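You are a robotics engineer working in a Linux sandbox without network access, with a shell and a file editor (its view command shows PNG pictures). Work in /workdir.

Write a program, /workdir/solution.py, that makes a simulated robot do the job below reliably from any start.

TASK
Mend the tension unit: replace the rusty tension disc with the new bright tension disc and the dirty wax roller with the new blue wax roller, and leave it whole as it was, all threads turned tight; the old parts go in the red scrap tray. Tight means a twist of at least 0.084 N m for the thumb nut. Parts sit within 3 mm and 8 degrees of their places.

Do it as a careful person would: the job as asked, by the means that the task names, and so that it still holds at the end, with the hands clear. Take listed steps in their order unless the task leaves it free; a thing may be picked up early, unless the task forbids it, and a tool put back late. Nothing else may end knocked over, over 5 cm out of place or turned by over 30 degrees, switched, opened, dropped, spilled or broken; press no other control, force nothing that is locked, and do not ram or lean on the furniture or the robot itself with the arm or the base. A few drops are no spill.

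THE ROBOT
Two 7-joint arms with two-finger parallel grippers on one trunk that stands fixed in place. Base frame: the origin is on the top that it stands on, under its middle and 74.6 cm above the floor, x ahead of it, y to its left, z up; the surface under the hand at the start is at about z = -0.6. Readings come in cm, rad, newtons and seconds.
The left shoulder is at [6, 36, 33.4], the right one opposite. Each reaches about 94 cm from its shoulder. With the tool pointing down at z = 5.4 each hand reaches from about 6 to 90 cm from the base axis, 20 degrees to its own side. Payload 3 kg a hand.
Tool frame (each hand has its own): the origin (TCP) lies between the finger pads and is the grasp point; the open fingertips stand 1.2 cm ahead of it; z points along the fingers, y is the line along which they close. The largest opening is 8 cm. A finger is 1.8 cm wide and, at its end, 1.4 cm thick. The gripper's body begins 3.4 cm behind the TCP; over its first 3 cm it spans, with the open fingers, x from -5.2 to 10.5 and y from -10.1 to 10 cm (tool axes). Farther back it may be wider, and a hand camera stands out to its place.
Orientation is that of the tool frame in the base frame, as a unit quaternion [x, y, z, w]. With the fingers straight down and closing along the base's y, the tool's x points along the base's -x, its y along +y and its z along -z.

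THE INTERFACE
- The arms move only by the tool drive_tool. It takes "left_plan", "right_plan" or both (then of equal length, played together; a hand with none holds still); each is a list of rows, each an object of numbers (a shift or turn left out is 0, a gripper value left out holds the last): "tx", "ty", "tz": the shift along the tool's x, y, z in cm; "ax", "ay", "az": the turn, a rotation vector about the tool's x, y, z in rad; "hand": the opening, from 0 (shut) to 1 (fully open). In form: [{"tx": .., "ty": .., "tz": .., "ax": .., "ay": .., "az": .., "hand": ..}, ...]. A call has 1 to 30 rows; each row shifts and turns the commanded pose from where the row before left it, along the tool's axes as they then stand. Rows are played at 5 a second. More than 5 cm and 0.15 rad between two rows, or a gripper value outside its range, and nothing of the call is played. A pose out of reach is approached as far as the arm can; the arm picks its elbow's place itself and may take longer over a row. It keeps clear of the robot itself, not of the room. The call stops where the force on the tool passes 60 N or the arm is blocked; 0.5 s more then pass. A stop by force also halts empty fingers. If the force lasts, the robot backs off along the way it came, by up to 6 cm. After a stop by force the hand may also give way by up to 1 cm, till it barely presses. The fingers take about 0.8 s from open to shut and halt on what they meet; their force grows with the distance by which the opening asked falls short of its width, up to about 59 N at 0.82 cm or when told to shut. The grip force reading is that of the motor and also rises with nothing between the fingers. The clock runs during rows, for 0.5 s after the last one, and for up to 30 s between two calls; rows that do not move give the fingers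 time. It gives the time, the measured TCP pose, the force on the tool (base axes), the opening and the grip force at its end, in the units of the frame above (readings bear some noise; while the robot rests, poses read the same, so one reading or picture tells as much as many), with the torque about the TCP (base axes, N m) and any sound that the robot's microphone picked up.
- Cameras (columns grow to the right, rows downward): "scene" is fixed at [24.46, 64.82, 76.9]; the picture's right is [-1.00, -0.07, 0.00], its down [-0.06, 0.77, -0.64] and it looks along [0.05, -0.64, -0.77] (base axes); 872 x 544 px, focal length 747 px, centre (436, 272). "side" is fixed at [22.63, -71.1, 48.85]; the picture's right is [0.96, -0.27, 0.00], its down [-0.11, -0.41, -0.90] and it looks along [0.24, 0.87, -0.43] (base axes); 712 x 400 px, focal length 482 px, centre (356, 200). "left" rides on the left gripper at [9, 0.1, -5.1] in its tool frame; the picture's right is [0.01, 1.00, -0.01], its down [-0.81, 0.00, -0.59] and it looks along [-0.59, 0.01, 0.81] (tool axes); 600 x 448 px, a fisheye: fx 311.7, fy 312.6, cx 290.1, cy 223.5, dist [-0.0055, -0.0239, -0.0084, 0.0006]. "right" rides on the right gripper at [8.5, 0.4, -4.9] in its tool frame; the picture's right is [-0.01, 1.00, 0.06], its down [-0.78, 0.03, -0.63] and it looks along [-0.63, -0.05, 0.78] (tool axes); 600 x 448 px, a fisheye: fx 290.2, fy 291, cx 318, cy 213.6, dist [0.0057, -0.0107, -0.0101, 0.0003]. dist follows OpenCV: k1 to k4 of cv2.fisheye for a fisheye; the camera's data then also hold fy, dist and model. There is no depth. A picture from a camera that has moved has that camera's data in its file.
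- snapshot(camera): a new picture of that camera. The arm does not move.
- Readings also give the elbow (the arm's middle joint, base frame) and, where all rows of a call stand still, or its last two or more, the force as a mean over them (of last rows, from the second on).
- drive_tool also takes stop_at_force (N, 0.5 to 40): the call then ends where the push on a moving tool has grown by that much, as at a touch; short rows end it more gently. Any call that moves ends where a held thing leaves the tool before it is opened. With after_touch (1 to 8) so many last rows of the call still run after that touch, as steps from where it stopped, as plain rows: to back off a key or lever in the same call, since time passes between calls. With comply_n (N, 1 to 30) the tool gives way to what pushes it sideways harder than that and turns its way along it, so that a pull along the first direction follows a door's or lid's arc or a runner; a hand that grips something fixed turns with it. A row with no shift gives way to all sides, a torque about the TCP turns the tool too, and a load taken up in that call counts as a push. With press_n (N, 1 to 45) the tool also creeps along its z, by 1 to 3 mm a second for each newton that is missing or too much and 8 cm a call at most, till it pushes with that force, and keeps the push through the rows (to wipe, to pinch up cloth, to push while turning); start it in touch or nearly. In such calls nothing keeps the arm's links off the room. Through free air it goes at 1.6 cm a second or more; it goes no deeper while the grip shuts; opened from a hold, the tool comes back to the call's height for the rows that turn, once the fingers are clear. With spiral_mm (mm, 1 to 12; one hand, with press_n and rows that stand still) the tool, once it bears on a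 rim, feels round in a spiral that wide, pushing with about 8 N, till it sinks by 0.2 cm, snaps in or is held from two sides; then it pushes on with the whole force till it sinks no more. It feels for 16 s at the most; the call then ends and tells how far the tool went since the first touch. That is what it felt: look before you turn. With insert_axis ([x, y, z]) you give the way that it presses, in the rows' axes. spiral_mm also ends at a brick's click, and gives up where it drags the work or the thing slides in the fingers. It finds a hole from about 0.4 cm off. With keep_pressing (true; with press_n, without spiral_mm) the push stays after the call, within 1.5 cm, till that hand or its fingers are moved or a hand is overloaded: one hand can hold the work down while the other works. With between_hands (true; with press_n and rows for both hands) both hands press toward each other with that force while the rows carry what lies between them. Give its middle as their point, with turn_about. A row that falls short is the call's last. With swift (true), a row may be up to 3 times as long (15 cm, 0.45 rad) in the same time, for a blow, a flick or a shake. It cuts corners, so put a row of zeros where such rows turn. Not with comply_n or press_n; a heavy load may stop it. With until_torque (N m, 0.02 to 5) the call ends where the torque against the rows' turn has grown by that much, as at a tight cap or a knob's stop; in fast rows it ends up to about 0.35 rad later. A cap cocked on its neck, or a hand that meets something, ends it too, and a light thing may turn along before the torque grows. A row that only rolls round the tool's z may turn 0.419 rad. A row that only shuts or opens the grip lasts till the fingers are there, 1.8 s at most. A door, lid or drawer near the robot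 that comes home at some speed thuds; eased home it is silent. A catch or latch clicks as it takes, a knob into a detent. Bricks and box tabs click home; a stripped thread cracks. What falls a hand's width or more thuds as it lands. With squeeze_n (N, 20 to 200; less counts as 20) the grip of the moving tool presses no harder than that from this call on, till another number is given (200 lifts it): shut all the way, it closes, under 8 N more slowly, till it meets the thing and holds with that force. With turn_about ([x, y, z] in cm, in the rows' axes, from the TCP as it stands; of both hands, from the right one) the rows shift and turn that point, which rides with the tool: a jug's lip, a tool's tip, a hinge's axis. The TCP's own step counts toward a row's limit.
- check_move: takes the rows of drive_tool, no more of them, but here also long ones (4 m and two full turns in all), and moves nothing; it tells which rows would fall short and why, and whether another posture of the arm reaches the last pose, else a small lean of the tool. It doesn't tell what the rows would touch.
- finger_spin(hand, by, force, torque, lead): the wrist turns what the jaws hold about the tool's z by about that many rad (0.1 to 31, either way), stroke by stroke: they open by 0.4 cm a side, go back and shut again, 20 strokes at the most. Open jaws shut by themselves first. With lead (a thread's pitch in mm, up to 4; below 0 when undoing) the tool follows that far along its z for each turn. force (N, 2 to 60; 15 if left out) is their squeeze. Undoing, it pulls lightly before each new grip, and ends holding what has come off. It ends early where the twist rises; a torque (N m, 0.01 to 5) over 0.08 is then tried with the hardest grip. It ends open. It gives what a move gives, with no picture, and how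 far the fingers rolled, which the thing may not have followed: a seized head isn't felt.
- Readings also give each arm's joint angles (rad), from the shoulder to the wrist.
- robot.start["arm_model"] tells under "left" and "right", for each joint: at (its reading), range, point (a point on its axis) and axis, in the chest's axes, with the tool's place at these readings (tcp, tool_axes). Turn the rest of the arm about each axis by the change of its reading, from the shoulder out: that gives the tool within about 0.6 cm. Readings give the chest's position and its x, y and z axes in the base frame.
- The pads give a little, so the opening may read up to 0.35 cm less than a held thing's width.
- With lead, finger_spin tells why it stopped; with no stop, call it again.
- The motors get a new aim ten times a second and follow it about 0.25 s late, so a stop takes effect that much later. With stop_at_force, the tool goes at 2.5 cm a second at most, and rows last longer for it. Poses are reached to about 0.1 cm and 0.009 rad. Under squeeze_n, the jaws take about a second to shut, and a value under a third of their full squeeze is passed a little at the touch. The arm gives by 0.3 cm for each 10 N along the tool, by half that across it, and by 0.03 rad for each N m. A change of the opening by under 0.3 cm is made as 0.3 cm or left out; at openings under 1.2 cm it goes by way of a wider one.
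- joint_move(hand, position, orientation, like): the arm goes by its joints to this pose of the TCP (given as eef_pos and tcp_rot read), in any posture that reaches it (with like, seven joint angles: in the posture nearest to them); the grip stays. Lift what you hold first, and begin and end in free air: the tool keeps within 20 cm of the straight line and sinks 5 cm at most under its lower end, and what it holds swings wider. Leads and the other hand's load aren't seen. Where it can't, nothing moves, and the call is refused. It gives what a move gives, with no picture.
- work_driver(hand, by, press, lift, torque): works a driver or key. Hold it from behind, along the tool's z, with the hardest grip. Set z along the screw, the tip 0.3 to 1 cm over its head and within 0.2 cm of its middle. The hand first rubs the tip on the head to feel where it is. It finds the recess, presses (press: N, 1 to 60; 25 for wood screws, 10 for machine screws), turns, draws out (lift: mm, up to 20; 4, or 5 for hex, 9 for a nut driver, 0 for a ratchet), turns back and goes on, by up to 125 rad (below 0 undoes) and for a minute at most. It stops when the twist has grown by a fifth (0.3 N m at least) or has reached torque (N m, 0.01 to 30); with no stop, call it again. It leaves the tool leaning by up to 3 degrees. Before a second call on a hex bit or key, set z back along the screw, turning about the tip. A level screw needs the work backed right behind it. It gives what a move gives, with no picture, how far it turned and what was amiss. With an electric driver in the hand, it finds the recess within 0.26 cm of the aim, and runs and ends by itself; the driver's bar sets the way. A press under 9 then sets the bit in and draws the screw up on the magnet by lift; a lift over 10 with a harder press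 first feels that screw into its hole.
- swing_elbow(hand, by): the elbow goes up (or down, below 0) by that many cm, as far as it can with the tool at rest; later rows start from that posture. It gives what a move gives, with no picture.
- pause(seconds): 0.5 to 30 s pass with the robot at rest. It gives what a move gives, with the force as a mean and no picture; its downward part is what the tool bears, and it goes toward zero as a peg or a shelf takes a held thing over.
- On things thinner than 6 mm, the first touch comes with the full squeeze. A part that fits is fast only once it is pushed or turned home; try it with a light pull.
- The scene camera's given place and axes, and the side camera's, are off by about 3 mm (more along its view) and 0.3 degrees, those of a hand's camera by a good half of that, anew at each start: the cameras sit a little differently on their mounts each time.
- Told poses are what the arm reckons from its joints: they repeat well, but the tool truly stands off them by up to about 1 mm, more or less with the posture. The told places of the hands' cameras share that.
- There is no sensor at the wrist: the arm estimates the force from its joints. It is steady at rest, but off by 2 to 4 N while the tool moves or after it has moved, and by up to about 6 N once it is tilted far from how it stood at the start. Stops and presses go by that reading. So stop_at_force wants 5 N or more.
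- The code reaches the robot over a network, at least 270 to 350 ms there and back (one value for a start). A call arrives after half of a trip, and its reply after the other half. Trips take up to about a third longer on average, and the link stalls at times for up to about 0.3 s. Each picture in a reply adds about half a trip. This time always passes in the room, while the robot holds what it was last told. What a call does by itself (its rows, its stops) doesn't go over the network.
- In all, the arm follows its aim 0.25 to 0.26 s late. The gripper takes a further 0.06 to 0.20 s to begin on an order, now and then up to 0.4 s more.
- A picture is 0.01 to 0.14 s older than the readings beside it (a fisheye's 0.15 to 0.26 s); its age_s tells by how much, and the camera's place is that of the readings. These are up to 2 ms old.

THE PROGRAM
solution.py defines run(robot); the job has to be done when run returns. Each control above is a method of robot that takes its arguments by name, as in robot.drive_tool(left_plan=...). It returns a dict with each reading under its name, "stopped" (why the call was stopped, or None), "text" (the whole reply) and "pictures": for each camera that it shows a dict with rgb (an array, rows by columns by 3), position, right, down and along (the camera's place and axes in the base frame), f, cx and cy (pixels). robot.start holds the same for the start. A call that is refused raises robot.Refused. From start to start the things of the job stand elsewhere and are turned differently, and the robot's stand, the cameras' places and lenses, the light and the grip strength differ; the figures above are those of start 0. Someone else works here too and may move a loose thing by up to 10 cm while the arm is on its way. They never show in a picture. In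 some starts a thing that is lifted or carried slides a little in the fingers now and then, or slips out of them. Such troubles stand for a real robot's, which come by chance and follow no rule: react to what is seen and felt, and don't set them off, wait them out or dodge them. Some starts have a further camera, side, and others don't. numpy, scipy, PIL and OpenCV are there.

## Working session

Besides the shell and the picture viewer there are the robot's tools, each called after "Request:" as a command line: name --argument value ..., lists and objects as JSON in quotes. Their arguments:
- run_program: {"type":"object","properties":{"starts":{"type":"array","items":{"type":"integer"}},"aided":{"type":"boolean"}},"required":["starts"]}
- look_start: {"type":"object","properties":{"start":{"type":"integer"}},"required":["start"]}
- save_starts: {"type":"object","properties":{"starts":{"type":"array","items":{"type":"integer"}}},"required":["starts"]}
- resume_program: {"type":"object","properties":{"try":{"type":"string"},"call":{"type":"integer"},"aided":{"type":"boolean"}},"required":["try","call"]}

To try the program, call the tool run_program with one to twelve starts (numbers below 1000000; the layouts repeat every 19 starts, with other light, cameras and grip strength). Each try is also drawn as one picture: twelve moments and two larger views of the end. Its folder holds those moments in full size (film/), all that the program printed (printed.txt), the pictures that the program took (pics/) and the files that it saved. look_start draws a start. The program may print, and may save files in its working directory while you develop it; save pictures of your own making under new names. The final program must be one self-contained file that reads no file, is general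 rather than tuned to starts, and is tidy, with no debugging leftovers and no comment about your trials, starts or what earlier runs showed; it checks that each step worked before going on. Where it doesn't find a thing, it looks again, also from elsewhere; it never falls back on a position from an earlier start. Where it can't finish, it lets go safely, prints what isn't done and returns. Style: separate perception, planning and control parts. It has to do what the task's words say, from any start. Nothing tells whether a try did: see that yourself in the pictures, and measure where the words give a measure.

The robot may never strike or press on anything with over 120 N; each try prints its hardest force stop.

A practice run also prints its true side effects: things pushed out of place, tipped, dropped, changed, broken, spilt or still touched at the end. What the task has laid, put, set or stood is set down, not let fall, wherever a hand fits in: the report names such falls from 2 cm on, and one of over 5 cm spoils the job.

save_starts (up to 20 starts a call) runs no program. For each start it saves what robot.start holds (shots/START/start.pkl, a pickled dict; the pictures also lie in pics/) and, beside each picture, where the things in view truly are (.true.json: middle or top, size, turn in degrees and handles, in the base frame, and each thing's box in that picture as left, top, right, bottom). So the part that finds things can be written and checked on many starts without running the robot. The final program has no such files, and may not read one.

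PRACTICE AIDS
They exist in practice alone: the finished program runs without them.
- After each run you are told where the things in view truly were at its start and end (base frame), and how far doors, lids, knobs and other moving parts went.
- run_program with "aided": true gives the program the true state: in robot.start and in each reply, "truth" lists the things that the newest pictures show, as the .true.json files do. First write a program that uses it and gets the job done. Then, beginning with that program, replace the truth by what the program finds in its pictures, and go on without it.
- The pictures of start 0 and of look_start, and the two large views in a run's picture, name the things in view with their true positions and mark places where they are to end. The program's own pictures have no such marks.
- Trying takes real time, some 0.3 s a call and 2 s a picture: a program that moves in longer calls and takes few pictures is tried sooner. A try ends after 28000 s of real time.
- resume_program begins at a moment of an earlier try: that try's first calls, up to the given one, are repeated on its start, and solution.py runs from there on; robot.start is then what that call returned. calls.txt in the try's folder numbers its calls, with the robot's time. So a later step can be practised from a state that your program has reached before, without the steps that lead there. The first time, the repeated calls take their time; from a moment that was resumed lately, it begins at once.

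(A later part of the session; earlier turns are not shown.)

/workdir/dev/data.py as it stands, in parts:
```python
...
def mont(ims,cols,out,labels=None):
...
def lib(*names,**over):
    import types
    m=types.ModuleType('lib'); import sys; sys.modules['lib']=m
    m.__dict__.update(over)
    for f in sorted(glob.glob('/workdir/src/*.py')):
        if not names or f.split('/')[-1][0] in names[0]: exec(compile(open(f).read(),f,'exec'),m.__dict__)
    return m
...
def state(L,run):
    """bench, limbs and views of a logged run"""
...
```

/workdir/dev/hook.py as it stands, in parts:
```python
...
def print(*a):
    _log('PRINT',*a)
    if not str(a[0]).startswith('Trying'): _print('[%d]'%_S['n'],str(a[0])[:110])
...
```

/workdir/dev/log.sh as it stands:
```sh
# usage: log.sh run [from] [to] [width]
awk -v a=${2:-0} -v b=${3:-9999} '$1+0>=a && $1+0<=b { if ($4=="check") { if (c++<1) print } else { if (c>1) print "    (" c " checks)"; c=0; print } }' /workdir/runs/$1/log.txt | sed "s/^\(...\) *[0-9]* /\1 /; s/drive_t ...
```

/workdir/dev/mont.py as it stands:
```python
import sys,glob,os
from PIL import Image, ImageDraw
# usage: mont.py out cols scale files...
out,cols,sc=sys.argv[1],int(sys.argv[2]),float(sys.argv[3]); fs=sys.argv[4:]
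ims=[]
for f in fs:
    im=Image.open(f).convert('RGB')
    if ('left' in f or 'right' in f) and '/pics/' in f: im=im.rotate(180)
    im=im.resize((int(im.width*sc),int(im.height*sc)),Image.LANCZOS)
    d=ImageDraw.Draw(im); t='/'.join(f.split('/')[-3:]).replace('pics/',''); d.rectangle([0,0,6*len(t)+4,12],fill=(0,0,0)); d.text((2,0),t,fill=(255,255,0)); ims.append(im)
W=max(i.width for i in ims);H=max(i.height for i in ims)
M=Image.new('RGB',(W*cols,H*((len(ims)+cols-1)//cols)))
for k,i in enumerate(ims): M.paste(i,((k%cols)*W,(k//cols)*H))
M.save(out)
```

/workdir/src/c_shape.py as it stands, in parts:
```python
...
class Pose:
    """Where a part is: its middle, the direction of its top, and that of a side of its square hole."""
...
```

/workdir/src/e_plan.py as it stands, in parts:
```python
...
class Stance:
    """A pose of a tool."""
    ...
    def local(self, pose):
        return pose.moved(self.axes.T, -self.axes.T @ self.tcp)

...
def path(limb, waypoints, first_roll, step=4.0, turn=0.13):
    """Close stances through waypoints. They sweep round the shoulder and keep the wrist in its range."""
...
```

```bash
cd /workdir; cat dev/x_flip.py; sh dev/log.sh 029_start35 125 200 170
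```

```text
_JOINTS=True
def _experiment(job):
    job.attempt(job.map_bench); job.attempt(job.measure_unit)
    def flip(part):
        arm=job.pick(part); job.hand_over(arm); job.lay_aside(job.other(arm))
    def side(part):
        arm=job.worker; pose,views=job.locate(part); op=2*part.radius+1.4
        g=job.first_in_reach(arm,ranked(arm.limb,job.bench,[(grasp_stance(part,pose,heading(y),.75).raised(0.1),0) for y in YAWS],op,part,0.0))
        job.take(arm,part,job.reach_for(arm,part,pose,views,g,op)); job.see_hold(arm)
        level=np.arctan2(-arm.held.axis[0],-arm.held.axis[2])
        st=job.first_in_reach(arm,ranked(arm.limb,job.bench,[(lowering(part,arm.held,downward(y,-np.sign(level)*0.72),s).raised(h),c+h) for s,c in free_spots(job.bench,part,[arm.limb]) for y in YAWS for h in (0,.5,1,1.5,2,2.5)],op,part,0.0))
        job.travel(arm,st); arm.creep(st,0.3); job.let_go(arm)
    for step in ((flip,NEW_DISC),(job.fetch,NEW_DISC),(job.remove,NEW_DISC),(flip,CAP),(job.install_cap,),(job.remove,NEW_ROLLER),(side,NEW_ROLLER),(job.remove,NEW_ROLLER),(job.remove,CAP),(side,CAP),(job.install_cap,)):
        try: print('Trying step',step[0].__name__); job.attempt(*step,tries=3)
        except Exception as e:
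            _log('Error',_tb.format_exc()[-300:] if not isinstance(e,Failed) else e); return
125 . r {11 saf: 6.0} [27.02 1.94 2.03] F [-2.2 2.2 -1.1] Tz 0.07 w 4.24 q7 [ 0.7 0.4 0.2 2.5 -0.5 0.2 0.6] 
126 . r {15 saf: 6.0} [27.0 1.95 1.38] F [-2.2 1.8 0.0] Tz 0.09 w 4.24 q7 [ 0.8 0.4 0.2 2.5 -0.5 0.2 0.6] row 9: touch 
128 . r {2} [27.0 1.95 1.37] F [-2.0 1.9 -0.2] Tz 0.09 w 5.35 q7 [ 0.8 0.4 0.2 2.5 -0.5 0.2 0.6] 
129 . r {7} [26.97 1.91 12.78] F [-0.3 0.2 -1.2] Tz -0.09 w 5.35 q7 [ 0.5 0.1 0.5 2.6 -0.1 0.5 0.3] 
129 PRINT Trying step flip
130 > reach_for right retaining cap S([37.51 1.22 7.53] yaw0.79 z[0. 0.])
131 . r {5} [37.58 1.28 12.73] F [-0.8 1.9 -0.6] Tz -0.08 w 4.24 q7 [ 0.4 0.2 0.4 2.4 -0.2 0.5 0.2] 
132 . r {5 saf: 10} [37.51 1.21 10.35] F [-0.8 0.8 0.4] Tz 0.06 w 4.24 q7 [ 0.5 0.3 0.4 2.4 -0.2 0.5 0.2] 
133 . r {8 saf: 6.0} [37.55 1.25 8.04] F [-2.0 1.7 0.3] Tz 0.02 w 4.24 q7 [ 0.5 0.3 0.3 2.4 -0.3 0.4 0.3] 
134 . r {5 saf: 6.0} [37.49 1.18 7.54] F [-2.4 2.4 -0.3] Tz -0.03 w 4.24 q7 [ 0.5 0.3 0.3 2.4 -0.3 0.4 0.3] 
134 = reach_for P([37.51 1.22 6.79] ax[0. 0. 1.] q0.00 e0) TRUE [37.5 1.2 6.7] t0 y-86.0 @134
134 > take right retaining cap
135 . r {3 squeeze_n: 70} [37.49 1.18 7.54] F [-2.3 2.1 -0.1] Tz -0.05 w 2.75 q7 [ 0.5 0.3 0.3 2.4 -0.3 0.4 0.3] 
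135 > loosen right
136 . r {7} [37.51 1.19 9.96] F [-0.4 0.6 -1.7] Tz -0.18 w 2.75 q7 [ 0.5 0.3 0.4 2.4 -0.2 0.4 0.2] {heard: pop}
137 . r {3} [37.49 1.15 12.79] F [-0.8 2.5 -2.0] Tz -0.17 w 2.75 q7 [ 0.4 0.2 0.4 2.4 -0.2 0.5 0.2] 
137 > hand_over right
138 . r {23} [33.03 0.1 32.03] F [-4.1 3.0 -1.1] Tz -0.67 w 2.75 q7 [ 0.3 -0.3 0.2 2.8 2.1 1.3 -1. ] 
139 = in_hand retaining cap was [-0.04 0. 0.75] now P([-0.02 0. 0.72] ax[-0.04 0.03 -1. ] q0.64 e22) TRUE [0.05 0. 0.79] t89
141 . l {28} [32.84 7.52 31.82] F [0.3 1.5 -2.0] Tz 0.04 w 4.78 q7 [ 1.1 -0.6 -0.8 3. 1.8 1. -2.7] 
142 . l {2} [32.87 4.36 31.86] F [-0.2 1.9 -1.7] Tz 0.09 w 4.78 q7 [ 1.2 -0.5 -0.8 2.9 1.9 1. -2.7] 
144 . l {11 saf: 10} [33.07 1.24 32.08] F [-0.7 -1.0 -3.2] Tz 0.12 w 4.78 q7 [ 1.3 -0.4 -0.7 2.8 2. 1. -2.7] 
145 . l {3 squeeze_n: 70} [33.04 1.29 32.07] F [-2.0 0.7 -1.4] Tz 0.03 w 2.78 q7 [ 1.3 -0.4 -0.7 2.8 2. 1. -2.7] 
146 . r {2} [33.06 0.09 32.0] F [-4.6 2.8 -1.2] Tz -0.66 w 4.75 q7 [ 0.3 -0.3 0.2 2.8 2.1 1.3 -1. ] 
147 . l {6} [32.67 11.25 31.8] F [-1.4 1.2 -1.9] Tz 0.32 w 2.78 q7 [ 1. -0.7 -0.8 3. 1.6 1. -2.6] 
147 > lay_aside left
148 = in_hand retaining cap was [-0.02 0. 0.66] now P([-0.16 0.05 0.73] ax[-0. -0.03 1. ] q0.65 e31) TRUE [ 0.13 -0.02 0.43] t89
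149 . r {17} [35.95 -45.01 36.05] F [-0.9 2.1 -2.5] Tz -0.03 w 4.75 q7 [-0.4 -0.8 0.1 2.7 0.1 1.2 -0.4] 
151 . l {23} [27.42 -7.73 12.72] F [0.8 -0.5 1.6] Tz 0.17 w 2.78 q7 [ 1.2 0.2 -0.1 2.4 0. 0.5 0.3] 
152 = in_hand retaining cap was [-0.16 0.05 0.73] now P([0. 0.07 0.64] ax[-0. -0.03 1. ] q0.73 e37) TRUE [0.14 0.06 0.41] t178
153 . l {5} [27.44 -7.82 4.86] F [0.3 0.3 0.7] Tz 0.27 w 2.78 q7 [ 1.2 0.4 -0.1 2.4 0.1 0.3 0.2] 
154 . l {12 saf: 6.0} [27.41 -7.86 2.08] F [-1.5 0.2 0.3] Tz 0.26 w 2.78 q7 [ 1.2 0.5 -0.1 2.4 0.1 0.3 0.2] 
155 . l {15 saf: 6.0} [27.33 -7.82 1.18] F [-0.2 0.2 1.5] Tz 0.21 w 2.78 q7 [ 1.2 0.5 -0.1 2.4 0.1 0.3 0.2] row 10: touch 
157 . l {2} [27.42 -7.78 1.2] F [0.3 -1.0 0.6] Tz 0.2 w 3.89 q7 [ 1.2 0.5 -0.1 2.4 0.1 0.3 0.2] 
158 . l {8} [27.33 -7.8 12.77] F [-1.0 0.2 1.3] Tz 0.17 w 3.89 q7 [ 1.2 0.2 -0.1 2.4 0. 0.5 0.3] 
158 PRINT Trying step install_cap
158 > install_cap
158 > thread_on retaining cap
158 > inspect retaining cap [27.37 -7.77 0.54]
159 . l {25} [36.26 57.92 36.1] F [-0.3 -1.1 -0.7] Tz 0.15 w 3.89 q7 [ 0.2 -0.8 -0.7 2.5 -0.5 1.3 -0.2] 
161 . r {16} [28.93 -5.02 12.75] F [-2.0 2.0 -1.9] Tz 0.06 w 7.97 q7 [ 0.1 0.2 0.9 2.4 -0.2 1. 0.1] 
162 = pose_at retaining cap P([27.47 -7.61 0.86] ax[-0.03 0.09 -1. ] q0.90 e43) TRUE [27.5 -7.6 0.6] t180 y176.0 @162
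164 . r {7} [25.99 -10.26 12.73] F [-1.3 0.5 0.5] Tz 0.0 w 7.97 q7 [ 0.2 -0.3 0.8 2.9 0.5 0.4 -0.5] 
165 = pose_at retaining cap P([27.53 -7.64 0.61] ax[ 0.02 0. -1. ] q0.83 e42) TRUE [27.5 -7.6 0.6] t180 y176.0 @165
165 = inspect (P([27.53 -7.64 0.67] ax[ 0. -0. -1.] q0.83 e42),(V162,V165)) TRUE [27.5 -7.6 0.6] t180 y176.0 @165
166 > reach_for right retaining cap S([27.53 -7.64 1.4 ] yaw1.05 z[ 0. -0.])
167 . r {3} [27.47 -7.57 12.82] F [-1.3 1.5 -1.6] Tz -0.03 w 4.27 q7 [ 0.1 -0.2 0.9 2.9 0.3 0.4 -0.4] 
168 . r {18 saf: 10} [27.65 -7.72 4.15] F [-1.2 1.5 -0.8] Tz 0.06 w 4.27 q7 [ 0.3 0.3 0.5 2.8 -0.8 0.2 0.5] 
170 . r {8 saf: 6.0} [27.46 -7.66 1.98] F [-2.1 0.2 0.2] Tz -0.01 w 4.27 q7 [ 0.4 0.4 0.3 2.7 -1. 0.1 0.6] 
171 . r {5 saf: 6.0} [27.52 -7.58 1.39] F [-2.9 2.6 1.0] Tz -0.01 w 4.27 q7 [ 0.4 0.4 0.3 2.7 -1. 0.1 0.6] 
171 = reach_for P([27.49 -7.62 0.67] ax[-0. 0. -1.] q0.77 e38) TRUE [27.5 -7.6 0.6] t180 y176.0 @171
171 > take right retaining cap
172 . r {3 squeeze_n: 70} [27.51 -7.58 1.39] F [-3.1 2.8 1.0] Tz 0.01 w 2.81 q7 [ 0.4 0.4 0.3 2.7 -1. 0.1 0.6] 
173 . r {7} [27.46 -7.67 12.75] F [-0.9 2.6 -2.4] Tz -0.07 w 2.81 q7 [ 0.1 -0.2 1. 2.9 0.4 0.4 -0.4] 
173 > hand_over right
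174 . r {25} [33.07 -0.03 32.07] F [-3.2 3.8 -2.2] Tz -0.52 w 2.81 q7 [ 0.4 -0.3 0.2 2.8 2.1 1.3 -1. ] 
175 = in_hand retaining cap was [0.05 0. 0.72] now P([-0.09 0.01 0.87] ax[-0.01 0.01 1. ] q0.67 e33) TRUE [0.09 0.05 0.82] t89
177 . l {28} [33.26 7.55 32.07] F [-0.5 1.3 -2.2] Tz 0.07 w 4.78 q7 [ 1.7 -1.5 -1.4 3. 0.7 0. -2.1] 
178 . l {2} [33.31 4.36 32.14] F [-1.7 0.7 -1.5] Tz 0.23 w 4.78 q7 [ 1.8 -1.6 -1.4 3. 0.6 -0.1 -2.1] 
180 . l {11 saf: 10} [33.11 1.25 32.18] F [0.4 -0.5 -1.2] Tz -0.05 w 4.78 q7 [ 2. -1.7 -1.4 2.9 0.6 -0.3 -2.1] 
181 . l {3 squeeze_n: 70} [33.12 1.17 32.18] F [-1.6 0.8 -1.3] Tz 0.11 w 2.81 q7 [ 2. -1.7 -1.4 2.9 0.6 -0.3 -2.1] 
182 . r {2} [33.08 -0.03 32.05] F [-4.3 4.2 0.0] Tz -0.63 w 4.81 q7 [ 0.4 -0.3 0.2 2.8 2.1 1.3 -1. ] 
183 . l {6} [33.22 11.2 32.39] F [-1.0 0.3 -1.0] Tz 0.12 w 2.81 q7 [ 1.4 -1.3 -1.3 3. 1. 0.3 -2.2] 
183 > lay_aside left
184 = in_hand retaining cap was [-0.06 -0. 0.77] now P([0.08 0.07 0.49] ax[-0.04 -0.01 -1. ] q0.70 e25) TRUE [ 0.09 -0.02 0.42] t89
185 . r {17} [35.99 -44.98 35.95] F [-0.5 3.8 -1.8] Tz -0.07 w 4.81 q7 [-0.4 -0.8 0.1 2.7 0. 1.2 -0.3] 
187 . l {23} [27.51 -7.88 12.7] F [0.6 0.4 1.6] Tz 0.1 w 2.81 q7 [ 1.6 0.2 -0.5 2.5 0.2 0.5 0.2] 
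188 = in_hand retaining cap was [0.08 0.07 0.49] now P([0.11 0.06 0.5 ] ax[-0.02 0.01 -1. ] q0.74 e27) TRUE [0.16 0.09 0.4 ] t2
189 . l {5} [27.51 -7.89 4.74] F [0.0 -0.2 0.5] Tz 0.27 w 2.81 q7 [ 1.5 0.4 -0.3 2.4 0.4 0.3 0. ] 
190 . l {12 saf: 6.0} [27.56 -7.84 1.87] F [-0.5 0.5 0.0] Tz 0.31 w 2.81 q7 [ 1.5 0.5 -0.3 2.4 0.5 0.2 -0. ] 
191 . l {14 saf: 6.0} [27.51 -7.83 1.24] F [-0.8 0.3 1.2] Tz 0.1 w 2.81 q7 [ 1.5 0.5 -0.3 2.4 0.5 0.2 -0. ] row 7: touch 
193 . l {2} [27.52 -7.83 1.24] F [-0.1 0.3 0.3] Tz 0.12 w 3.89 q7 [ 1.5 0.5 -0.3 2.4 0.5 0.2 -0. ] 
194 . l {8} [27.49 -7.83 12.72] F [0.0 1.1 1.8] Tz 0.11 w 3.89 q7 [ 1.6 0.2 -0.5 2.5 0.2 0.5 0.2] 
194 > inspect retaining cap [27.5 -7.73 0.74]
195 . l {25} [36.02 57.93 36.15] F [-0.1 0.8 1.4] Tz 0.05 w 3.89 q7 [ 0.4 -0.9 -0.8 2.5 -0.6 1.4 -0. ] 
197 . r {16} [29.06 -4.96 12.74] F [-0.2 1.6 -1.9] Tz 0.03 w 7.99 q7 [ 0.2 0.2 0.8 2.4 -0.2 1. 0.1] 
198 > inspect retaining cap [27.5 -7.73 0.74]
200 . r {3} [29.09 -4.97 12.85] F [0.1 0.6 -2.0] Tz -0.07 w 7.99 q7 [ 0.2 0.2 0.8 2.4 -0.2 1. 0.1] 
```

```bash
cd /workdir; sh dev/log.sh 029_start35 197 285 170 | grep -v " \. [rl] " | cut -c1-170 | head -70; ls runs/029_start35/pics | head -80 | tr '\n' ' '; cat runs/029_start35/printed.txt | tail -20 | cut -c1-400
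```

```text
198 > inspect retaining cap [27.5 -7.73 0.74]
211 = likely_places retaining cap ([58.12 34.41 0.67],[49.6 34.82 0.67],[51.83 41.31 0.67]) TRUE [35.8 55.5 35.5] t2 y-27.0 @211
211 > inspect retaining cap [58.12 34.41 0.67]
215 = pose_at retaining cap P([64.25 42.07 1.57] ax[-0.03 0.76 0.64] q0.48 e13) TRUE [60.9 37.8 12.4] t26 y60.0 @215
215 = pose_at retaining cap P([64.68 46.03 1.98] ax[0.1 0.63 0.77] q0.50 e12) TRUE [60.9 37.8 12.4] t26 y60.0 @215
221 = pose_at retaining cap P([64.34 41.88 2.48] ax[ 0.36 -0.1 0.93] q0.00 e-0) TRUE [56.7 41.4 12.3] t1 y-42.0 @221
221 > inspect retaining cap [49.6 34.82 0.67]
224 = pose_at retaining cap P([37.81 27.47 1.34] ax[ 0.51 0.66 -0.55] q0.40 e10) TRUE [45.3 33.3 12.4] t26 y-150.0 @224
224 = pose_at retaining cap P([40.3 31.58 2.42] ax[-0.17 -0.76 0.63] q0.52 e14) TRUE [45.3 33.3 12.4] t26 y-150.0 @224
230 = pose_at retaining cap P([40.22 31.1 1.77] ax[0.81 0.05 0.59] q0.00 e0) TRUE [36.6 29.9 12.4] t1 y-42.0 @230
230 > inspect retaining cap [51.83 41.31 0.67]
233 = pose_at retaining cap P([64.92 45.74 0.98] ax[-0.63 -0.6 -0.49] q0.45 e12) TRUE [56.3 41.8 12.3] t26 y15.0 @233
233 = pose_at retaining cap P([62.65 42.03 0.44] ax[0.39 0.74 0.55] q0.52 e14) TRUE [56.3 41.8 12.3] t26 y15.0 @233
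239 = pose_at retaining cap P([62.62 42.38 -0.22] ax[-0.57 -0.19 0.8 ] q0.00 e-0) TRUE [55.0 33.9 0.6] t0 y14.0 @239
239 > inspect retaining cap [37.51 1.22 7.11]
243 > inspect_post retaining cap
249 = pose_on_post retaining cap P([37.56 1.29 6.85] ax[-0.01 -0.01 1. ] q0.00 e-0) TRUE [55.0 33.9 0.6] t0 y14.0 @249
259 = likely_places retaining cap ([54.7 34.19 0.67]) TRUE [55.0 33.9 0.6] t0 y14.0 @259
259 > inspect retaining cap [54.7 34.19 0.67]
263 = pose_at retaining cap P([55.24 33.88 1.12] ax[0.03 0.07 1. ] q0.93 e28) TRUE [55.0 33.9 0.6] t0 y14.0 @263
266 = pose_at retaining cap P([55.21 33.88 0.9 ] ax[0.09 0.05 1. ] q0.77 e22) TRUE [55.0 33.9 0.6] t0 y14.0 @266
266 = inspect (P([55.21 33.88 0.8 ] ax[0.09 0.05 1. ] q0.77 e22),(V263,V266)) TRUE [55.0 33.9 0.6] t0 y14.0 @266
266 PRINT Trying again: no hand gets at the retaining cap.
266 > install_cap
266 > thread_on retaining cap
266 > inspect retaining cap [55.21 33.88 0.8 ]
269 = pose_at retaining cap P([55.27 33.83 1.07] ax[0.02 0.06 1. ] q0.93 e29) TRUE [55.0 33.9 0.6] t0 y14.0 @269
273 = pose_at retaining cap P([55.14 33.74 0.27] ax[ 0.24 -0.62 0.75] q0.71 e25) TRUE [55.0 33.9 0.6] t0 y14.0 @273
273 = inspect (P([55.14 33.74 1.45] ax[ 0.24 -0.62 0.75] q0.71 e25),(V269,V273)) TRUE [55.0 33.9 0.6] t0 y14.0 @273
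273 PRINT Trying again: no hand gets at the retaining cap.
273 > install_cap
273 > thread_on retaining cap
273 > inspect retaining cap [55.14 33.74 1.45]
276 = pose_at retaining cap P([55.28 33.88 1.14] ax[0.02 0.04 1. ] q0.93 e28) TRUE [55.0 33.9 0.6] t0 y14.0 @276
280 = pose_at retaining cap P([55.24 33.89 0.83] ax[0.06 0.02 1. ] q0.79 e23) TRUE [55.0 33.9 0.6] t0 y14.0 @280
280 = inspect (P([55.24 33.89 0.67] ax[-0. -0. 1.] q0.79 e23),(V276,V280)) TRUE [55.0 33.9 0.6] t0 y14.0 @280
280 PRINT Trying again: no hand gets at the retaining cap.
280 Error no hand gets at the retaining cap
000_left.json 000_left.png 000_right.json 000_right.png 000_scene.json 000_scene.png 000_side.json 000_side.png 005_left.json 005_left.png 008_left.json 008_left.png 012_right.json 012_right.png 014_right.json 014_right.png 018_right.json 018_right.png 021_right.json 021_right.png 023_right.json 023_right.png 026_right.json 026_right.png 028_right.json 028_right.png 031_right.json 031_right.png 033_right.json 033_right.png 036_right.json 036_right.png 048_left.json 048_left.png 052_left.json 052_left.png 057_left.json 057_left.png 065_left.json 065_left.png 071_right.json 071_right.png 077_right.json 077_right.png 082_right.json 082_right.png 093_right.json 093_right.png 097_right.json 097_right.png 102_right.json 102_right.png 110_right.json 110_right.png 114_left.json 114_left.png 120_left.json 120_left.png 125_left.json 125_left.png 137_right.json 137_right.png 141_right.json 141_right.png 145_right.json 145_right.png 151_right.json 151_right.png 154_right.json 154_right.png 172_right.json 172_right.png 176_left.json 176_left.png 182_left.json 182_left.png 186_left.json 186_left.png 198_right.json 198_right.png 
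```

```bash
cd /workdir; sh dev/log.sh 029_start35 191 240 170 | grep " \. [rl] " | cut -c1-150; sed -n 190,200p runs/029_start35/calls.txt | cut -c1-250; ls runs/029_start35/pics | grep png | tail -30 | tr '\n' ' '; cat dev/data.py; cat dev/hook.py
```

```text
191 . l {14 saf: 6.0} [27.51 -7.83 1.24] F [-0.8 0.3 1.2] Tz 0.1 w 2.81 q7 [ 1.5 0.5 -0.3 2.4 0.5 0.2 -0. ] row 7: touch 
193 . l {2} [27.52 -7.83 1.24] F [-0.1 0.3 0.3] Tz 0.12 w 3.89 q7 [ 1.5 0.5 -0.3 2.4 0.5 0.2 -0. ] 
194 . l {8} [27.49 -7.83 12.72] F [0.0 1.1 1.8] Tz 0.11 w 3.89 q7 [ 1.6 0.2 -0.5 2.5 0.2 0.5 0.2] 
195 . l {25} [36.02 57.93 36.15] F [-0.1 0.8 1.4] Tz 0.05 w 3.89 q7 [ 0.4 -0.9 -0.8 2.5 -0.6 1.4 -0. ] 
197 . r {16} [29.06 -4.96 12.74] F [-0.2 1.6 -1.9] Tz 0.03 w 7.99 q7 [ 0.2 0.2 0.8 2.4 -0.2 1. 0.1] 
200 . r {3} [29.09 -4.97 12.85] F [0.1 0.6 -2.0] Tz -0.07 w 7.99 q7 [ 0.2 0.2 0.8 2.4 -0.2 1. 0.1] 
202 . r {16} [35.97 -44.95 36.07] F [-0.6 2.8 -1.2] Tz -0.15 w 7.99 q7 [-0.4 -0.8 0.1 2.7 0. 1.2 -0.3] 
203 . l {7} [38.01 47.89 28.04] F [-1.8 0.2 0.6] Tz 0.2 w 7.99 q7 [ 0.7 -0.5 -0.9 2.5 -0.4 1.5 0.1] 
205 . l {9} [37.98 22.04 27.97] F [-1.2 -0.3 0.8] Tz 0.14 w 7.99 q7 [ 1. -0.3 -0.6 2.5 -0. 1.4 0.4] 
207 . l {12} [35.89 58.03 35.98] F [0.0 0.2 0.7] Tz 0.07 w 7.99 q7 [ 0.4 -0.9 -0.9 2.5 -0.7 1.4 -0. ] 
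208 . r {10} [38.12 -17.96 27.98] F [-0.4 1.5 -1.5] Tz -0.06 w 7.99 q7 [-0.1 -0.3 0.5 2.4 0.3 1.4 0.2] 
210 . r {10} [37.95 8.0 28.05] F [-0.9 3.2 -1.9] Tz 0.09 w 7.99 q7 [0.1 0.3 0.8 1.9 0.2 1.3 0.8] 
212 . r {20} [36.08 -45.03 35.95] F [-0.2 3.3 -2.3] Tz -0.09 w 7.99 q7 [-0.4 -0.8 0.1 2.7 0. 1.2 -0.3] 
214 . l {19} [58.41 38.01 12.74] F [-0.4 1.8 0.1] Tz 0.19 w 7.99 q7 [ 2. -0.5 -2.2 2.3 -0. 0.6 1.4] 
217 . l {29} [67.6 43.69 12.76] F [-0.7 1.1 -0.3] Tz 0.22 w 7.99 q7 [ 0.4 0.9 -0.8 1.5 0.7 1.5 -0. ] 
220 . l {26} [57.54 43.83 12.72] F [-0.6 1.3 0.6] Tz 0.24 w 7.99 q7 [ 0.7 0.4 -0.9 2.3 0.5 0.6 -0.8] 
223 . l {28} [47.48 31.77 12.74] F [0.6 0.1 1.7] Tz 0.32 w 7.99 q7 [ 1. 0. -0.9 2.7 -1. 0.5 -1. ] 
226 . l {23} [43.76 30.32 12.79] F [-0.9 0.4 -0.6] Tz 0.2 w 7.99 q7 [ 1.1 0.2 -0.9 2.5 0.1 1. -0.2] 
229 . l {7} [37.38 32.39 12.78] F [0.9 0.9 0.6] Tz 0.12 w 7.99 q7 [ 0.8 -0.3 -0.9 3. -0.6 0.4 0.3] 
232 . l {19} [54.71 43.69 12.69] F [-0.4 -0.2 0.1] Tz 0.12 w 7.99 q7 [ 0.7 0.6 -1. 2.1 0.7 1.3 0.1] 
235 . l {5} [65.41 44.39 12.71] F [-1.4 1.1 0.3] Tz 0.13 w 7.99 q7 [ 0.5 0.8 -0.8 1.6 0.8 1.5 0.1] 
238 . l {22} [55.92 40.23 17.81] F [-0.8 -0.3 1.0] Tz 0.2 w 7.99 q7 [ 1. 0.2 -1.1 2.4 0.3 0.7 -0. ] 
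240 . l {11} [35.89 57.97 35.91] F [0.2 1.9 0.3] Tz 0.11 w 7.99 q7 [ 0.4 -0.9 -0.8 2.5 -0.6 1.4 -0.1] 
190 434.9 s drive_tool
191 437.2 s drive_tool
192 438.5 s pause
193 440.0 s drive_tool
194 442.4 s drive_tool
195 448.4 s drive_tool
196 448.8 s check_move
197 452.9 s drive_tool
198 453.2 s snapshot
199 453.9 s check_move
200 455.3 s drive_tool
222_left.png 226_left.png 237_right.png 240_right.png 244_left.png 246_left.png 249_right.png 251_right.png 255_left.png 259_left.png 262_left.png 266_left.png 269_left.png 272_left.png 275_left.png 278_left.png 282_left.png 286_right.png 289_right.png 292_right.png 295_left.png 298_left.png 301_right.png 303_right.png 307_left.png 310_left.png 314_left.png 318_left.png 321_left.png 325_left.png import pickle, glob, numpy as np, json
def tour(s):
    f=glob.glob('/workdir/runs/01[01]_start%d/tour.pkl'%s)[0]
    return pickle.load(open(f,'rb'))
def start(s):
    return pickle.load(open('/workdir/shots/%d/start.pkl'%s,'rb'))
def mont(ims,cols,out,labels=None):
    from PIL import Image, ImageDraw
    ims=[Image.fromarray(np.ascontiguousarray(i)) for i in ims]
    W=max(i.width for i in ims);H=max(i.height for i in ims)
    M=Image.new('RGB',(W*cols,H*((len(ims)+cols-1)//cols)))
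    d=ImageDraw.Draw(M)
    for k,i in enumerate(ims):
        x,y=(k%cols)*W,(k//cols)*H; M.paste(i,(x,y))
        if labels: t=str(labels[k]); d.rectangle([x,y,x+6*len(t)+4,y+12],fill=(0,0,0)); d.text((x+2,y),t,fill=(255,255,0))
    M.save(out)
def loadpic(f):
    from PIL import Image
    p=json.load(open(f.replace('.png','.json'))); p={k:(np.array(v) if isinstance(v,list) else v) for k,v in p.items()}
    p['rgb']=np.array(Image.open(f).convert('RGB')); return p
def lib(*names,**over):
    import types
    m=types.ModuleType('lib'); import sys; sys.modules['lib']=m
    m.__dict__.update(over)
    for f in sorted(glob.glob('/workdir/src/*.py')):
        if not names or f.split('/')[-1][0] in names[0]: exec(compile(open(f).read(),f,'exec'),m.__dict__)
    return m
def views(L,s,hand,mount=None):
    from scipy.spatial.transform import Rotation as Rot
    d=tour(s); out=[]
    for l in d['log']:
        if l['hand']!=hand: continue
        r=l['read']; mount=mount or L.Mount(l['pic'],np.array(r[hand+'_eef_pos']),Rot.from_quat(r[hand+'_tcp_rot']).as_matrix()); v=L.View(l['pic'],mount,r[hand+'_gripper_width']); v.tag=l['tag']; out.append(v)
    [v.tones for v in out if v.tag=='survey']
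    return out,d['truth']
def calib(L,s,h):
    """dot calibration, with the height tied to the truth"""
    from scipy import ndimage
    from scipy.optimize import least_squares
    V,T=views(L,s,h); top=np.r_[T['thumb nut']['centre'][:2],(T['thumb nut']['foot_top_z'][1]+T['thumb nut']['centre'][2]+0.585)/2]
    def dot(v,guess):
        for it in range(2):
            G=L.level_grid(guess,0.7,0.02); l=np.exp(v.tones_at(G)[...,2])
            m=ndimage.binary_fill_holes(L.largest_patch(l>(np.percentile(l,40)+np.percentile(l,94))/2)); guess=G[m].mean(0)
        return v.project(guess)
    W=[v for v in V if v.tag=='nut']; D=[dot(v,top) for v in W]; m=V[0].mount
    def res(x):
        m.shift,m.turn=x[3:6],x[6:9]
        return np.concatenate([(v.project(x[:3])-d)/0.6 for v,d in zip(W,D)]+[x[3:6]/0.15,x[6:]/0.003,[(x[2]-top[2])/0.01]])
    r=least_squares(res,np.r_[top,np.zeros(6)],x_scale=[1]*6+[.03]*3); res(r.x)
    return V,T,r.x[:3]
def draw(L,part,pose,v,half=70,out=240):
    import cv2
    u,w=v.project(pose.middle); k=out/(2*half)
    M=np.array([[-k,0,out/2+k*u],[0,-k,out/2+k*w]])
    im=cv2.warpAffine(v.rgb,M,(out,out),flags=cv2.INTER_CUBIC).clip(0,255).astype(np.uint8)
    P,_=L.outline(part,pose,v)
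    if len(P):
        for q in v.project(P)@M[:,:2].T+M[:,2]: cv2.circle(im,(int(q[0]*16),int(q[1]*16)),14,(255,0,255),-1,cv2.LINE_AA,4)
    return im
def profile_map(L,items,R,H):
    """items: (view, foot, scale); mean edge support on far, side and near arcs"""
    out=np.zeros((len(H),len(R),3))
    for v,foot,s in items:
        d=v.eye-foot; a0=np.arctan2(d[1],d[0])
        for k,A in enumerate((np.pi+np.linspace(-1.35,1.35,18),np.linspace(0,6.28,36),np.linspace(-1.25,1.25,18))):
            o=np.c_[np.cos(a0+A),np.sin(a0+A),0*A]; t=np.cross([0,0,1],o)
            for i,h in enumerate(H):
                P=(foot+s*(R[:,None,None]*o+[0,0,h])).reshape(-1,3); D=np.tile(t,(len(R),1))
                px=v.project(P); n=L.unit(v.project(P+1e-3*D)-px)[:,::-1]*[1,-1]
                pl,st=L.edges_across(v,px,n,2,2)
                out[i,:,k]+=(st*np.exp(-(pl/0.6)**2/2)).max(1).reshape(len(R),-1).mean(1)
    return out/len(items)
def peaks(M,R,H,thr=0.3):
    from scipy import ndimage
    for k,n in enumerate(('far','all','near')):
        m=M[...,k]; I,J=np.nonzero((m==ndimage.maximum_filter(m,5))&(m>thr))
        print(n,sorted([(round(m[i,j],2).item(),round(R[j],2).item(),round(H[i],2).item()) for i,j in zip(I,J)],reverse=True)[:8])
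def oldviews(L):
    V,T,top=calib(L,0,'left'); v0=V[0]; out={}
    for f in sorted(glob.glob('/workdir/runs/00[56]_start0/pics/*.png')):
        p=loadpic(f)
        out[int(f[-12:-9])]=L.View(p,v0.mount,5.0)
    return out,top
def state(L,run):
    """bench, limbs and views of a logged run"""
    d=pickle.load(open('/workdir/runs/%s/state.pkl'%run,'rb'))
    b=L.Bench(d['bench']['shoulders'])
    for k,v in d['bench'].items(): setattr(b,k,L.Block(**v) if isinstance(v,dict) and 'middle' in v else v)
    names={p.name:p for p in vars(L).values() if isinstance(p,L.Part)}
    b.parts={names[k]:L.Pose(**v) for k,v in d.get('parts',{}).items()}
    limbs={h:L.Limb(**v) for h,v in d['limbs'].items()}
    mounts={}
    for h,v in d['mounts'].items():
        m=L.Mount.__new__(L.Mount); m.__dict__.update(v); mounts[h]=m
    files=sorted(f for f in glob.glob('/workdir/runs/%s/pics/*.png'%run) if not f.split('/')[-1].startswith('000'))
    class Views(dict):
        def __missing__(s,n):
            k=[r['n'] for r in d['rec']].index(n); r=d['rec'][k]
            v=L.View(loadpic(files[k]),mounts[r['hand']],r['opening'],r['loaded']); v.rec=r; v.file=files[k]; s[n]=v; return v
    V=Views(); V.rec=d['rec']
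    return b,limbs,V
def rawviews(L,run):
    """views of a run by call number, with uncorrected mounts (needs no state.pkl)"""
    d='/workdir/runs/%s/'%run
    ns=[int(l.split()[0]) for l in open(d+'calls.txt') if 'snapshot' in l]
    files=sorted(f for f in glob.glob(d+'pics/*.png') if not f.split('/')[-1].startswith('000'))
    assert len(ns)==len(files),(len(ns),len(files))
    mounts={}
    for h in ('left','right'):
        p=loadpic(d+'pics/000_%s.png'%h); A=np.diag([-1.,1,-1])
        mounts[h]=L.Mount(p,p['position']-A@[8.7,0.2,-5.0],A)
    class Views(dict):
        def __missing__(s,n):
            f=files[ns.index(n)]; v=L.View(loadpic(f),mounts[f[:-4].split('_')[-1]],8.0); v.file=f; s[n]=v; return v
    V=Views(); V.ns=ns
    for n in ns[:4]: V[n].tones
    return V


# ===== development logging (not part of the final program) =====
import pickle as _pk, traceback as _tb, functools as _ft
np.set_printoptions(precision=2, suppress=True, linewidth=250)
_LOG=[]; _T={}; _S=dict(n=0,t=0.0,depth=0); _REC=[]
_print=print
def _log(*a): _LOG.append('%3d %5.0f %s%s'%(_S['n'],_S['t'],' '*_S['depth'],' '.join(map(str,a))))
def print(*a):
    _log('PRINT',*a)
    if not str(a[0]).startswith('Trying'): _print('[%d]'%_S['n'],str(a[0])[:110])
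def _f(x):
    if isinstance(x,Part): return x.name
    if isinstance(x,Pose): return 'P(%s ax%s q%.2f e%.0f)'%(x.middle,x.axis,x.score,x.evidence)
    if isinstance(x,Stance): return 'S(%s yaw%.2f z%s)'%(x.tcp,x.yaw,x.axes[:2,2])
    if isinstance(x,Arm): return x.hand
    if isinstance(x,View): return 'V%d'%x.n
    if isinstance(x,(Crew,Bench,Colour)): return ''
    if isinstance(x,(list,tuple)): return '('+','.join(_f(y) for y in x[:3])+')'
    if isinstance(x,float): return '%.2f'%x
    return str(x)
class _Spy:
    def __init__(s,r): s.r=r; s.start=r.start; s.Refused=r.Refused; s.note(r.start)
    def note(s,rep):
        for t in rep.get('truth') or []:
            if isinstance(t,dict): _T[t['name']]=dict(t,n=_S['n'])
    def __getattr__(s,name):
        def call(**kw):
            _S['n']+=1
            rep=getattr(s.r,name)(**kw); s.note(rep); _S['t']=rep.get('time_s',_S['t'])
            h=_S['h']=kw.get('hand') or ('left' if 'left_plan' in kw else 'right' if 'right_plan' in kw else _S.get('h','right'))
            if name=='check_move':
                if 'fall short' in rep['text']: _log('. check',rep['text'][:170].replace('\n',' '))
            elif name not in('snapshot','pause') or rep.get('heard'):
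                _log('.',name,h[0],{k:(len(v) if 'plan' in k else v) for k,v in kw.items() if k not in('hand','insert_axis')},rep[h+'_eef_pos'],'F',rep[h+'_wrist_force'],'Tz',rep[h+'_ft_torque'][2],'w',rep[h+'_gripper_width'],'q7',rep[h+'_joint angles'][6] if not globals().get('_JOINTS') else np.round(rep[h+'_joint angles'],1),(rep['stopped'] or '').replace('the force on the tool changed by as much as was asked','touch').split(';')[0].replace('stopped in ','').replace(' (right hand)','').replace(' (left hand)',''),{k:v for k,v in rep.items() if not k.startswith(('left','right','chest','text','truth','pictures','stop','time'))} or '')
            return rep
        return call
def _truth(part):
    t=_T.get(part.name); return 'TRUE %s t%s y%s @%d'%(t['centre'],t['tilt'],t['yaw'],t['n']) if t else ''
def _wrap(owner,name,enter=True):
    fn=getattr(owner,name) if not isinstance(owner,dict) else owner[name]
    @_ft.wraps(fn)
    def w(*a,**k):
        part=next((x for x in a if isinstance(x,Part)),None) or next((x.part for x in a if isinstance(x,Arm)),None)
        if enter: _log('>',name,*[_f(x) for x in a if isinstance(x,(Part,Arm,Stance,np.ndarray))])
        _S['depth']+=enter
        try: r=fn(*a,**k)
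        finally: _S['depth']-=enter
        if name=='pose_in_hand':
            st=Stance(a[2].tcp,a[2].axes); t=_T.get(part.name)
            _log('= in_hand',part.name,'was',st.local(a[1]).middle,'now',_f(st.local(r)),'TRUE %s t%s'%(st.local(Pose(np.array(t['centre']))).middle,t['tilt']) if t and t['n']==_S['n'] else '')
        elif r is not None: _log('=',name,part.name if part and not enter else '',_f(r),_truth(part) if part else '')
        return r
    if isinstance(owner,dict): owner[name]=w
    else: setattr(owner,name,w)
for _c in (Finder,Handler,Job):
    for _n in [n for n,v in vars(_c).items() if callable(v) and not n.startswith('_') and n not in('run','attempt','places_to_try','see_hold','fetch','locate','draw_off','let_go','pick','views_round','set_down')]: _wrap(_c,_n)
for _n in ('pose_in_hand','pose_at','calibrate_on_stud','top_part','likely_places','pose_on_post'):
    if _n in globals(): _wrap(globals(),_n,False)
_look=Arm.look
def _look2(s):
    v=_look(s); v.n=_S['n']; m=s.mount
    _REC.append(dict(n=v.n,hand=s.hand,opening=v.opening,loaded=v.loaded,part=s.part and s.part.name,truth={k:t for k,t in _T.items() if t['n']==v.n})); return v
Arm.look=_look2
def run(robot):
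    job=None
    try:
        job=Job(_Spy(robot)); (globals().get('_experiment') or Job.run)(job)
    except Exception:
        _log(_tb.format_exc()); _print(_tb.format_exc()[-700:])
    finally:
        open('log.txt','w').write('\n'.join(_LOG)+'\n')
        if job:
            b=job.bench; d=lambda o:None if o is None else vars(o)
            _pk.dump(dict(rec=_REC,parts={k.name:vars(v) for k,v in b.parts.items()},mounts={a.hand:vars(a.mount) for a in job.arms},limbs={a.hand:vars(a.limb) for a in job.arms},bench={k:(d(v) if isinstance(v,Block) else v) for k,v in vars(b).items() if k not in('parts','fitted')}),open('state.pkl','wb'))
```

```bash
cd /workdir; cat > /tmp/a.py <<'E'
import sys; sys.path.insert(0,'dev')
from data import *
L=lib()
b,limbs,V=state(L,'029_start35')
fs=[]
for r in V.rec:
    if r['hand']=='left' and 176<=r['n']<=240:
        v=V[r['n']]; t=r['truth'].get('retaining cap')
        st=L.Stance(v.tcp,v.axes)
        print(r['n'],v.file.split('/')[-1],v.opening, None if not t else (np.round(st.local(L.Pose(np.array(t['centre']))).middle,2), t))
        fs.append(v.file)
import os
os.system('python dev/mont.py v/t.png 4 0.6 '+' '.join(fs[:12]))
E
python /tmp/a.py | cut -c1-330
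```

```text
179 216_left.png 4.78 (array([ 0.01, -0.26,  3.62]), {'name': 'retaining cap', 'centre': [33.0, 0.8, 32.1], 'size': [2.9, 2.9, 1.4], 'yaw': -179.0, 'tilt': 89, 'foot_top_z': [30.1, 34.0], 'n': 179})
184 222_left.png 2.81 (array([ 0.09, -0.02,  0.42]), {'name': 'retaining cap', 'centre': [33.2, 10.8, 32.3], 'size': [2.9, 2.9, 1.4], 'yaw': -179.0, 'tilt': 89, 'foot_top_z': [30.3, 34.2], 'n': 184})
188 226_left.png 2.81 (array([0.16, 0.09, 0.4 ]), {'name': 'retaining cap', 'centre': [27.5, -7.7, 12.3], 'size': [2.9, 2.9, 1.4], 'yaw': -71.0, 'tilt': 2, 'foot_top_z': [11.5, 13.1], 'n': 188})
204 244_left.png 7.99 (array([ 0.12, -2.61,  0.47]), {'name': 'retaining cap', 'centre': [37.7, 45.3, 27.7], 'size': [2.9, 2.9, 1.4], 'yaw': -29.0, 'tilt': 26, 'foot_top_z': [26.3, 29.2], 'n': 204})
206 246_left.png 7.99 (array([ 0.09, -2.53,  0.44]), {'name': 'retaining cap', 'centre': [37.7, 19.5, 27.7], 'size': [2.9, 2.9, 1.4], 'yaw': -30.0, 'tilt': 26, 'foot_top_z': [26.3, 29.2], 'n': 206})
215 255_left.png 7.99 (array([ 0.04, -2.49,  0.38]), {'name': 'retaining cap', 'centre': [60.9, 37.8, 12.4], 'size': [2.9, 2.9, 1.4], 'yaw': 60.0, 'tilt': 26, 'foot_top_z': [10.9, 13.8], 'n': 215})
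218 259_left.png 7.99 (array([ 0.08, -2.52,  0.35]), {'name': 'retaining cap', 'centre': [68.7, 41.4, 12.5], 'size': [2.9, 2.9, 1.4], 'yaw': 0.0, 'tilt': 26, 'foot_top_z': [11.0, 13.9], 'n': 218})
221 262_left.png 7.99 (array([ 0.18, -2.58,  0.46]), {'name': 'retaining cap', 'centre': [56.7, 41.4, 12.3], 'size': [2.9, 2.9, 1.4], 'yaw': -42.0, 'tilt': 1, 'foot_top_z': [11.6, 13.1], 'n': 221})
224 266_left.png 7.99 (array([ 0.09, -2.64,  0.39]), {'name': 'retaining cap', 'centre': [45.3, 33.3, 12.4], 'size': [2.9, 2.9, 1.4], 'yaw': -150.0, 'tilt': 26, 'foot_top_z': [10.9, 13.8], 'n': 224})
227 269_left.png 7.99 (array([ 0.15, -2.5 ,  0.49]), {'name': 'retaining cap', 'centre': [42.8, 28.0, 12.4], 'size': [2.9, 2.9, 1.4], 'yaw': -45.0, 'tilt': 26, 'foot_top_z': [11.0, 13.9], 'n': 227})
230 272_left.png 7.99 (array([ 0.15, -2.6 ,  0.4 ]), {'name': 'retaining cap', 'centre': [36.6, 29.9, 12.4], 'size': [2.9, 2.9, 1.4], 'yaw': -42.0, 'tilt': 1, 'foot_top_z': [11.7, 13.1], 'n': 230})
233 275_left.png 7.99 (array([ 0.03, -2.44,  0.43]), {'name': 'retaining cap', 'centre': [56.3, 41.8, 12.3], 'size': [2.9, 2.9, 1.4], 'yaw': 15.0, 'tilt': 26, 'foot_top_z': [10.9, 13.8], 'n': 233})
236 278_left.png 7.99 (array([ 8.  , -0.06, 17.4 ]), {'name': 'retaining cap', 'centre': [55.0, 33.9, 0.6], 'size': [2.9, 2.9, 1.4], 'yaw': 14.0, 'tilt': 0, 'foot_top_z': [-0.1, 1.3], 'n': 236})
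239 282_left.png 7.99 (array([ 2.46, -5.94, 17.22]), {'name': 'retaining cap', 'centre': [55.0, 33.9, 0.6], 'size': [2.9, 2.9, 1.4], 'yaw': 14.0, 'tilt': 0, 'foot_top_z': [-0.1, 1.3], 'n': 239})
```

View /workdir/v/t.png

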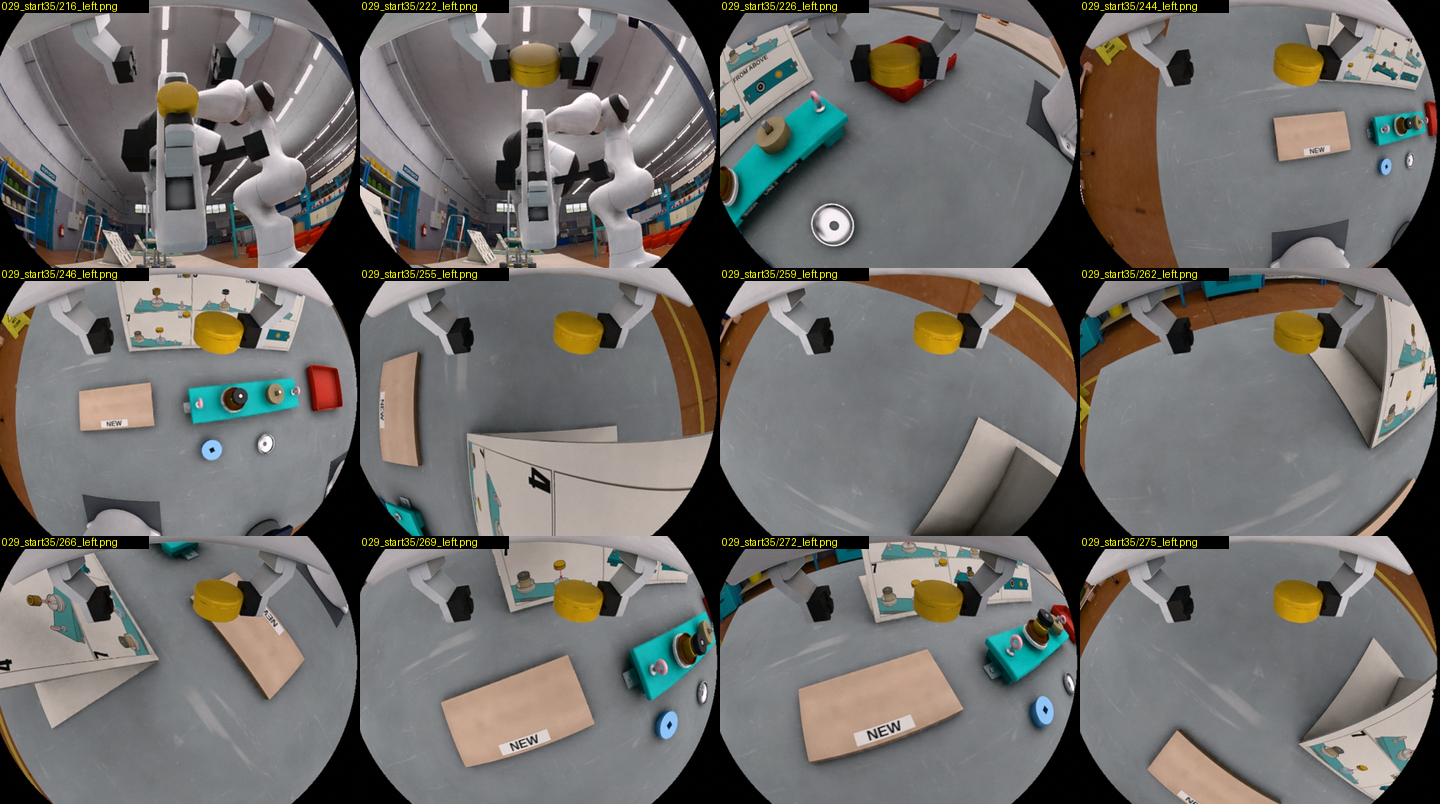

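```bash
cd /workdir; cat > solution.py <<'E'
import numpy as np
def run(robot):
    def show(tag):
        r=robot.snapshot(camera='left')
        t=[t for t in r.get('truth') or [] if isinstance(t,dict) and t['name']=='retaining cap']
        print(tag,t[0]['centre'] if t else None,t[0]['tilt'] if t else None,last[0]['left_eef_pos'],last[0]['left_gripper_width'],last[0]['left_wrist_force'],last[0]['stopped'])
    last=[None]
    def d(rows,**k): last[0]=robot.drive_tool(left_plan=rows,**k)
    d([{'hand':3.9/8},{}]); d([{'tz':-0.7},{'tz':-0.7},{}]); show('opened+up')
    d([{'tz':0.2}]*8,stop_at_force=12); show('down again')
    d([{'tz':-0.7},{'tz':-0.7},{}]); show('up')
    d([{'tz':0.2}]*8,stop_at_force=6); d([{'az':0.3},{'az':-0.3}]*2+[{}]); show('twist')
    d([{'tz':-0.7},{'tz':-0.7},{}]); show('up')
    d([{'tz':0.2}]*8,stop_at_force=6); d([{'hand':0},{},{}],squeeze_n=20); d([{'hand':3.9/8},{}]); show('regrip')
    d([{'tz':-0.7},{'tz':-0.7},{}]); show('up')
E
```

```text
(no output)
```

Request:
resume_program --try "029_start35" --call 192 --aided true

```text
start 35: the program ran to its end; ended at 463 s after 18 calls; force stops 0; side effects: the hand isn't clear of tu cap; picture: runs/030_start35/film.png
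truly, at the start (base frame, cm): bed disc middle [36.9, 10.9, 4.5], turned -86.0 degrees; bright tension disc middle [40.5, 37.3, 1.6], turned -12.0 degrees; tension weight middle [36.9, 10.9, 6.0], turned -86.0 degrees; blue wax roller middle [27.3, 14.9, 0.7], turned -157.0 degrees; thumb nut middle [36.9, 10.9, 8.1], turned -86.0 degrees; retaining cap middle [37.5, 1.2, 6.7], turned -86.0 degrees; rusty tension disc middle [36.9, 10.9, 5.3], turned -86.0 degrees; dirty wax roller middle [37.5, 1.2, 4.9], turned -86.0 degrees; scrap top [39.0, -22.9, 0.3], turned -91.0 degrees; leaflet middle [59.2, 11.3, 12.9], turned -90.0 degrees; red scrap tray middle [39.0, -22.9, 1.4], turned -91.0 degrees
truly, at the end (base frame, cm): bed disc middle [36.9, 10.9, 4.5], turned -86.0 degrees; bright tension disc middle [27.0, 1.9, 0.4], turned 152.0 degrees; tension weight middle [36.9, 10.9, 6.0], turned -86.0 degrees; blue wax roller middle [27.3, 14.9, 0.7], turned -157.0 degrees; thumb nut middle [36.9, 10.9, 8.1], turned -86.0 degrees; retaining cap middle [27.4, -7.7, 0.6], turned -72.0 degrees; rusty tension disc middle [36.9, 10.9, 5.3], turned -86.0 degrees; dirty wax roller middle [37.5, 1.2, 4.9], turned -86.0 degrees; scrap top [39.0, -22.9, 0.3], turned -91.0 degrees; red scrap tray middle [39.0, -22.9, 1.4], turned -91.0 degrees; leaflet middle [59.2, 11.3, 12.9], turned -90.0 degrees
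opened+up [27.1, -8.1, 2.3] 4 [27.46, -7.83, 2.63] 3.89 [-0.2, 0.8, 1.6] None
down again [27.1, -8.1, 0.8] 3 [27.44, -7.89, 1.21] 3.89 [-1.4, 4.0, 7.5] None
up [27.1, -8.1, 2.0] 4 [27.52, -7.85, 2.39] 3.89 [-1.0, 0.0, 0.6] None
twist [27.1, -8.1, 0.9] 3 [27.48, -7.91, 1.22] 3.89 [-0.6, 1.4, -0.9] None
up [27.1, -8.1, 2.2] 3 [27.46, -7.85, 2.61] 3.89 [-0.1, 0.5, -0.6] None
regrip [27.4, -7.7, 0.6] 0 [27.51, -7.85, 1.25] 3.86 [-0.3, 0.2, 0.4] None
up [27.4, -7.7, 0.6] 0 [27.47, -7.8, 2.63] 3.86 [-0.9, 1.0, 1.6] None
```

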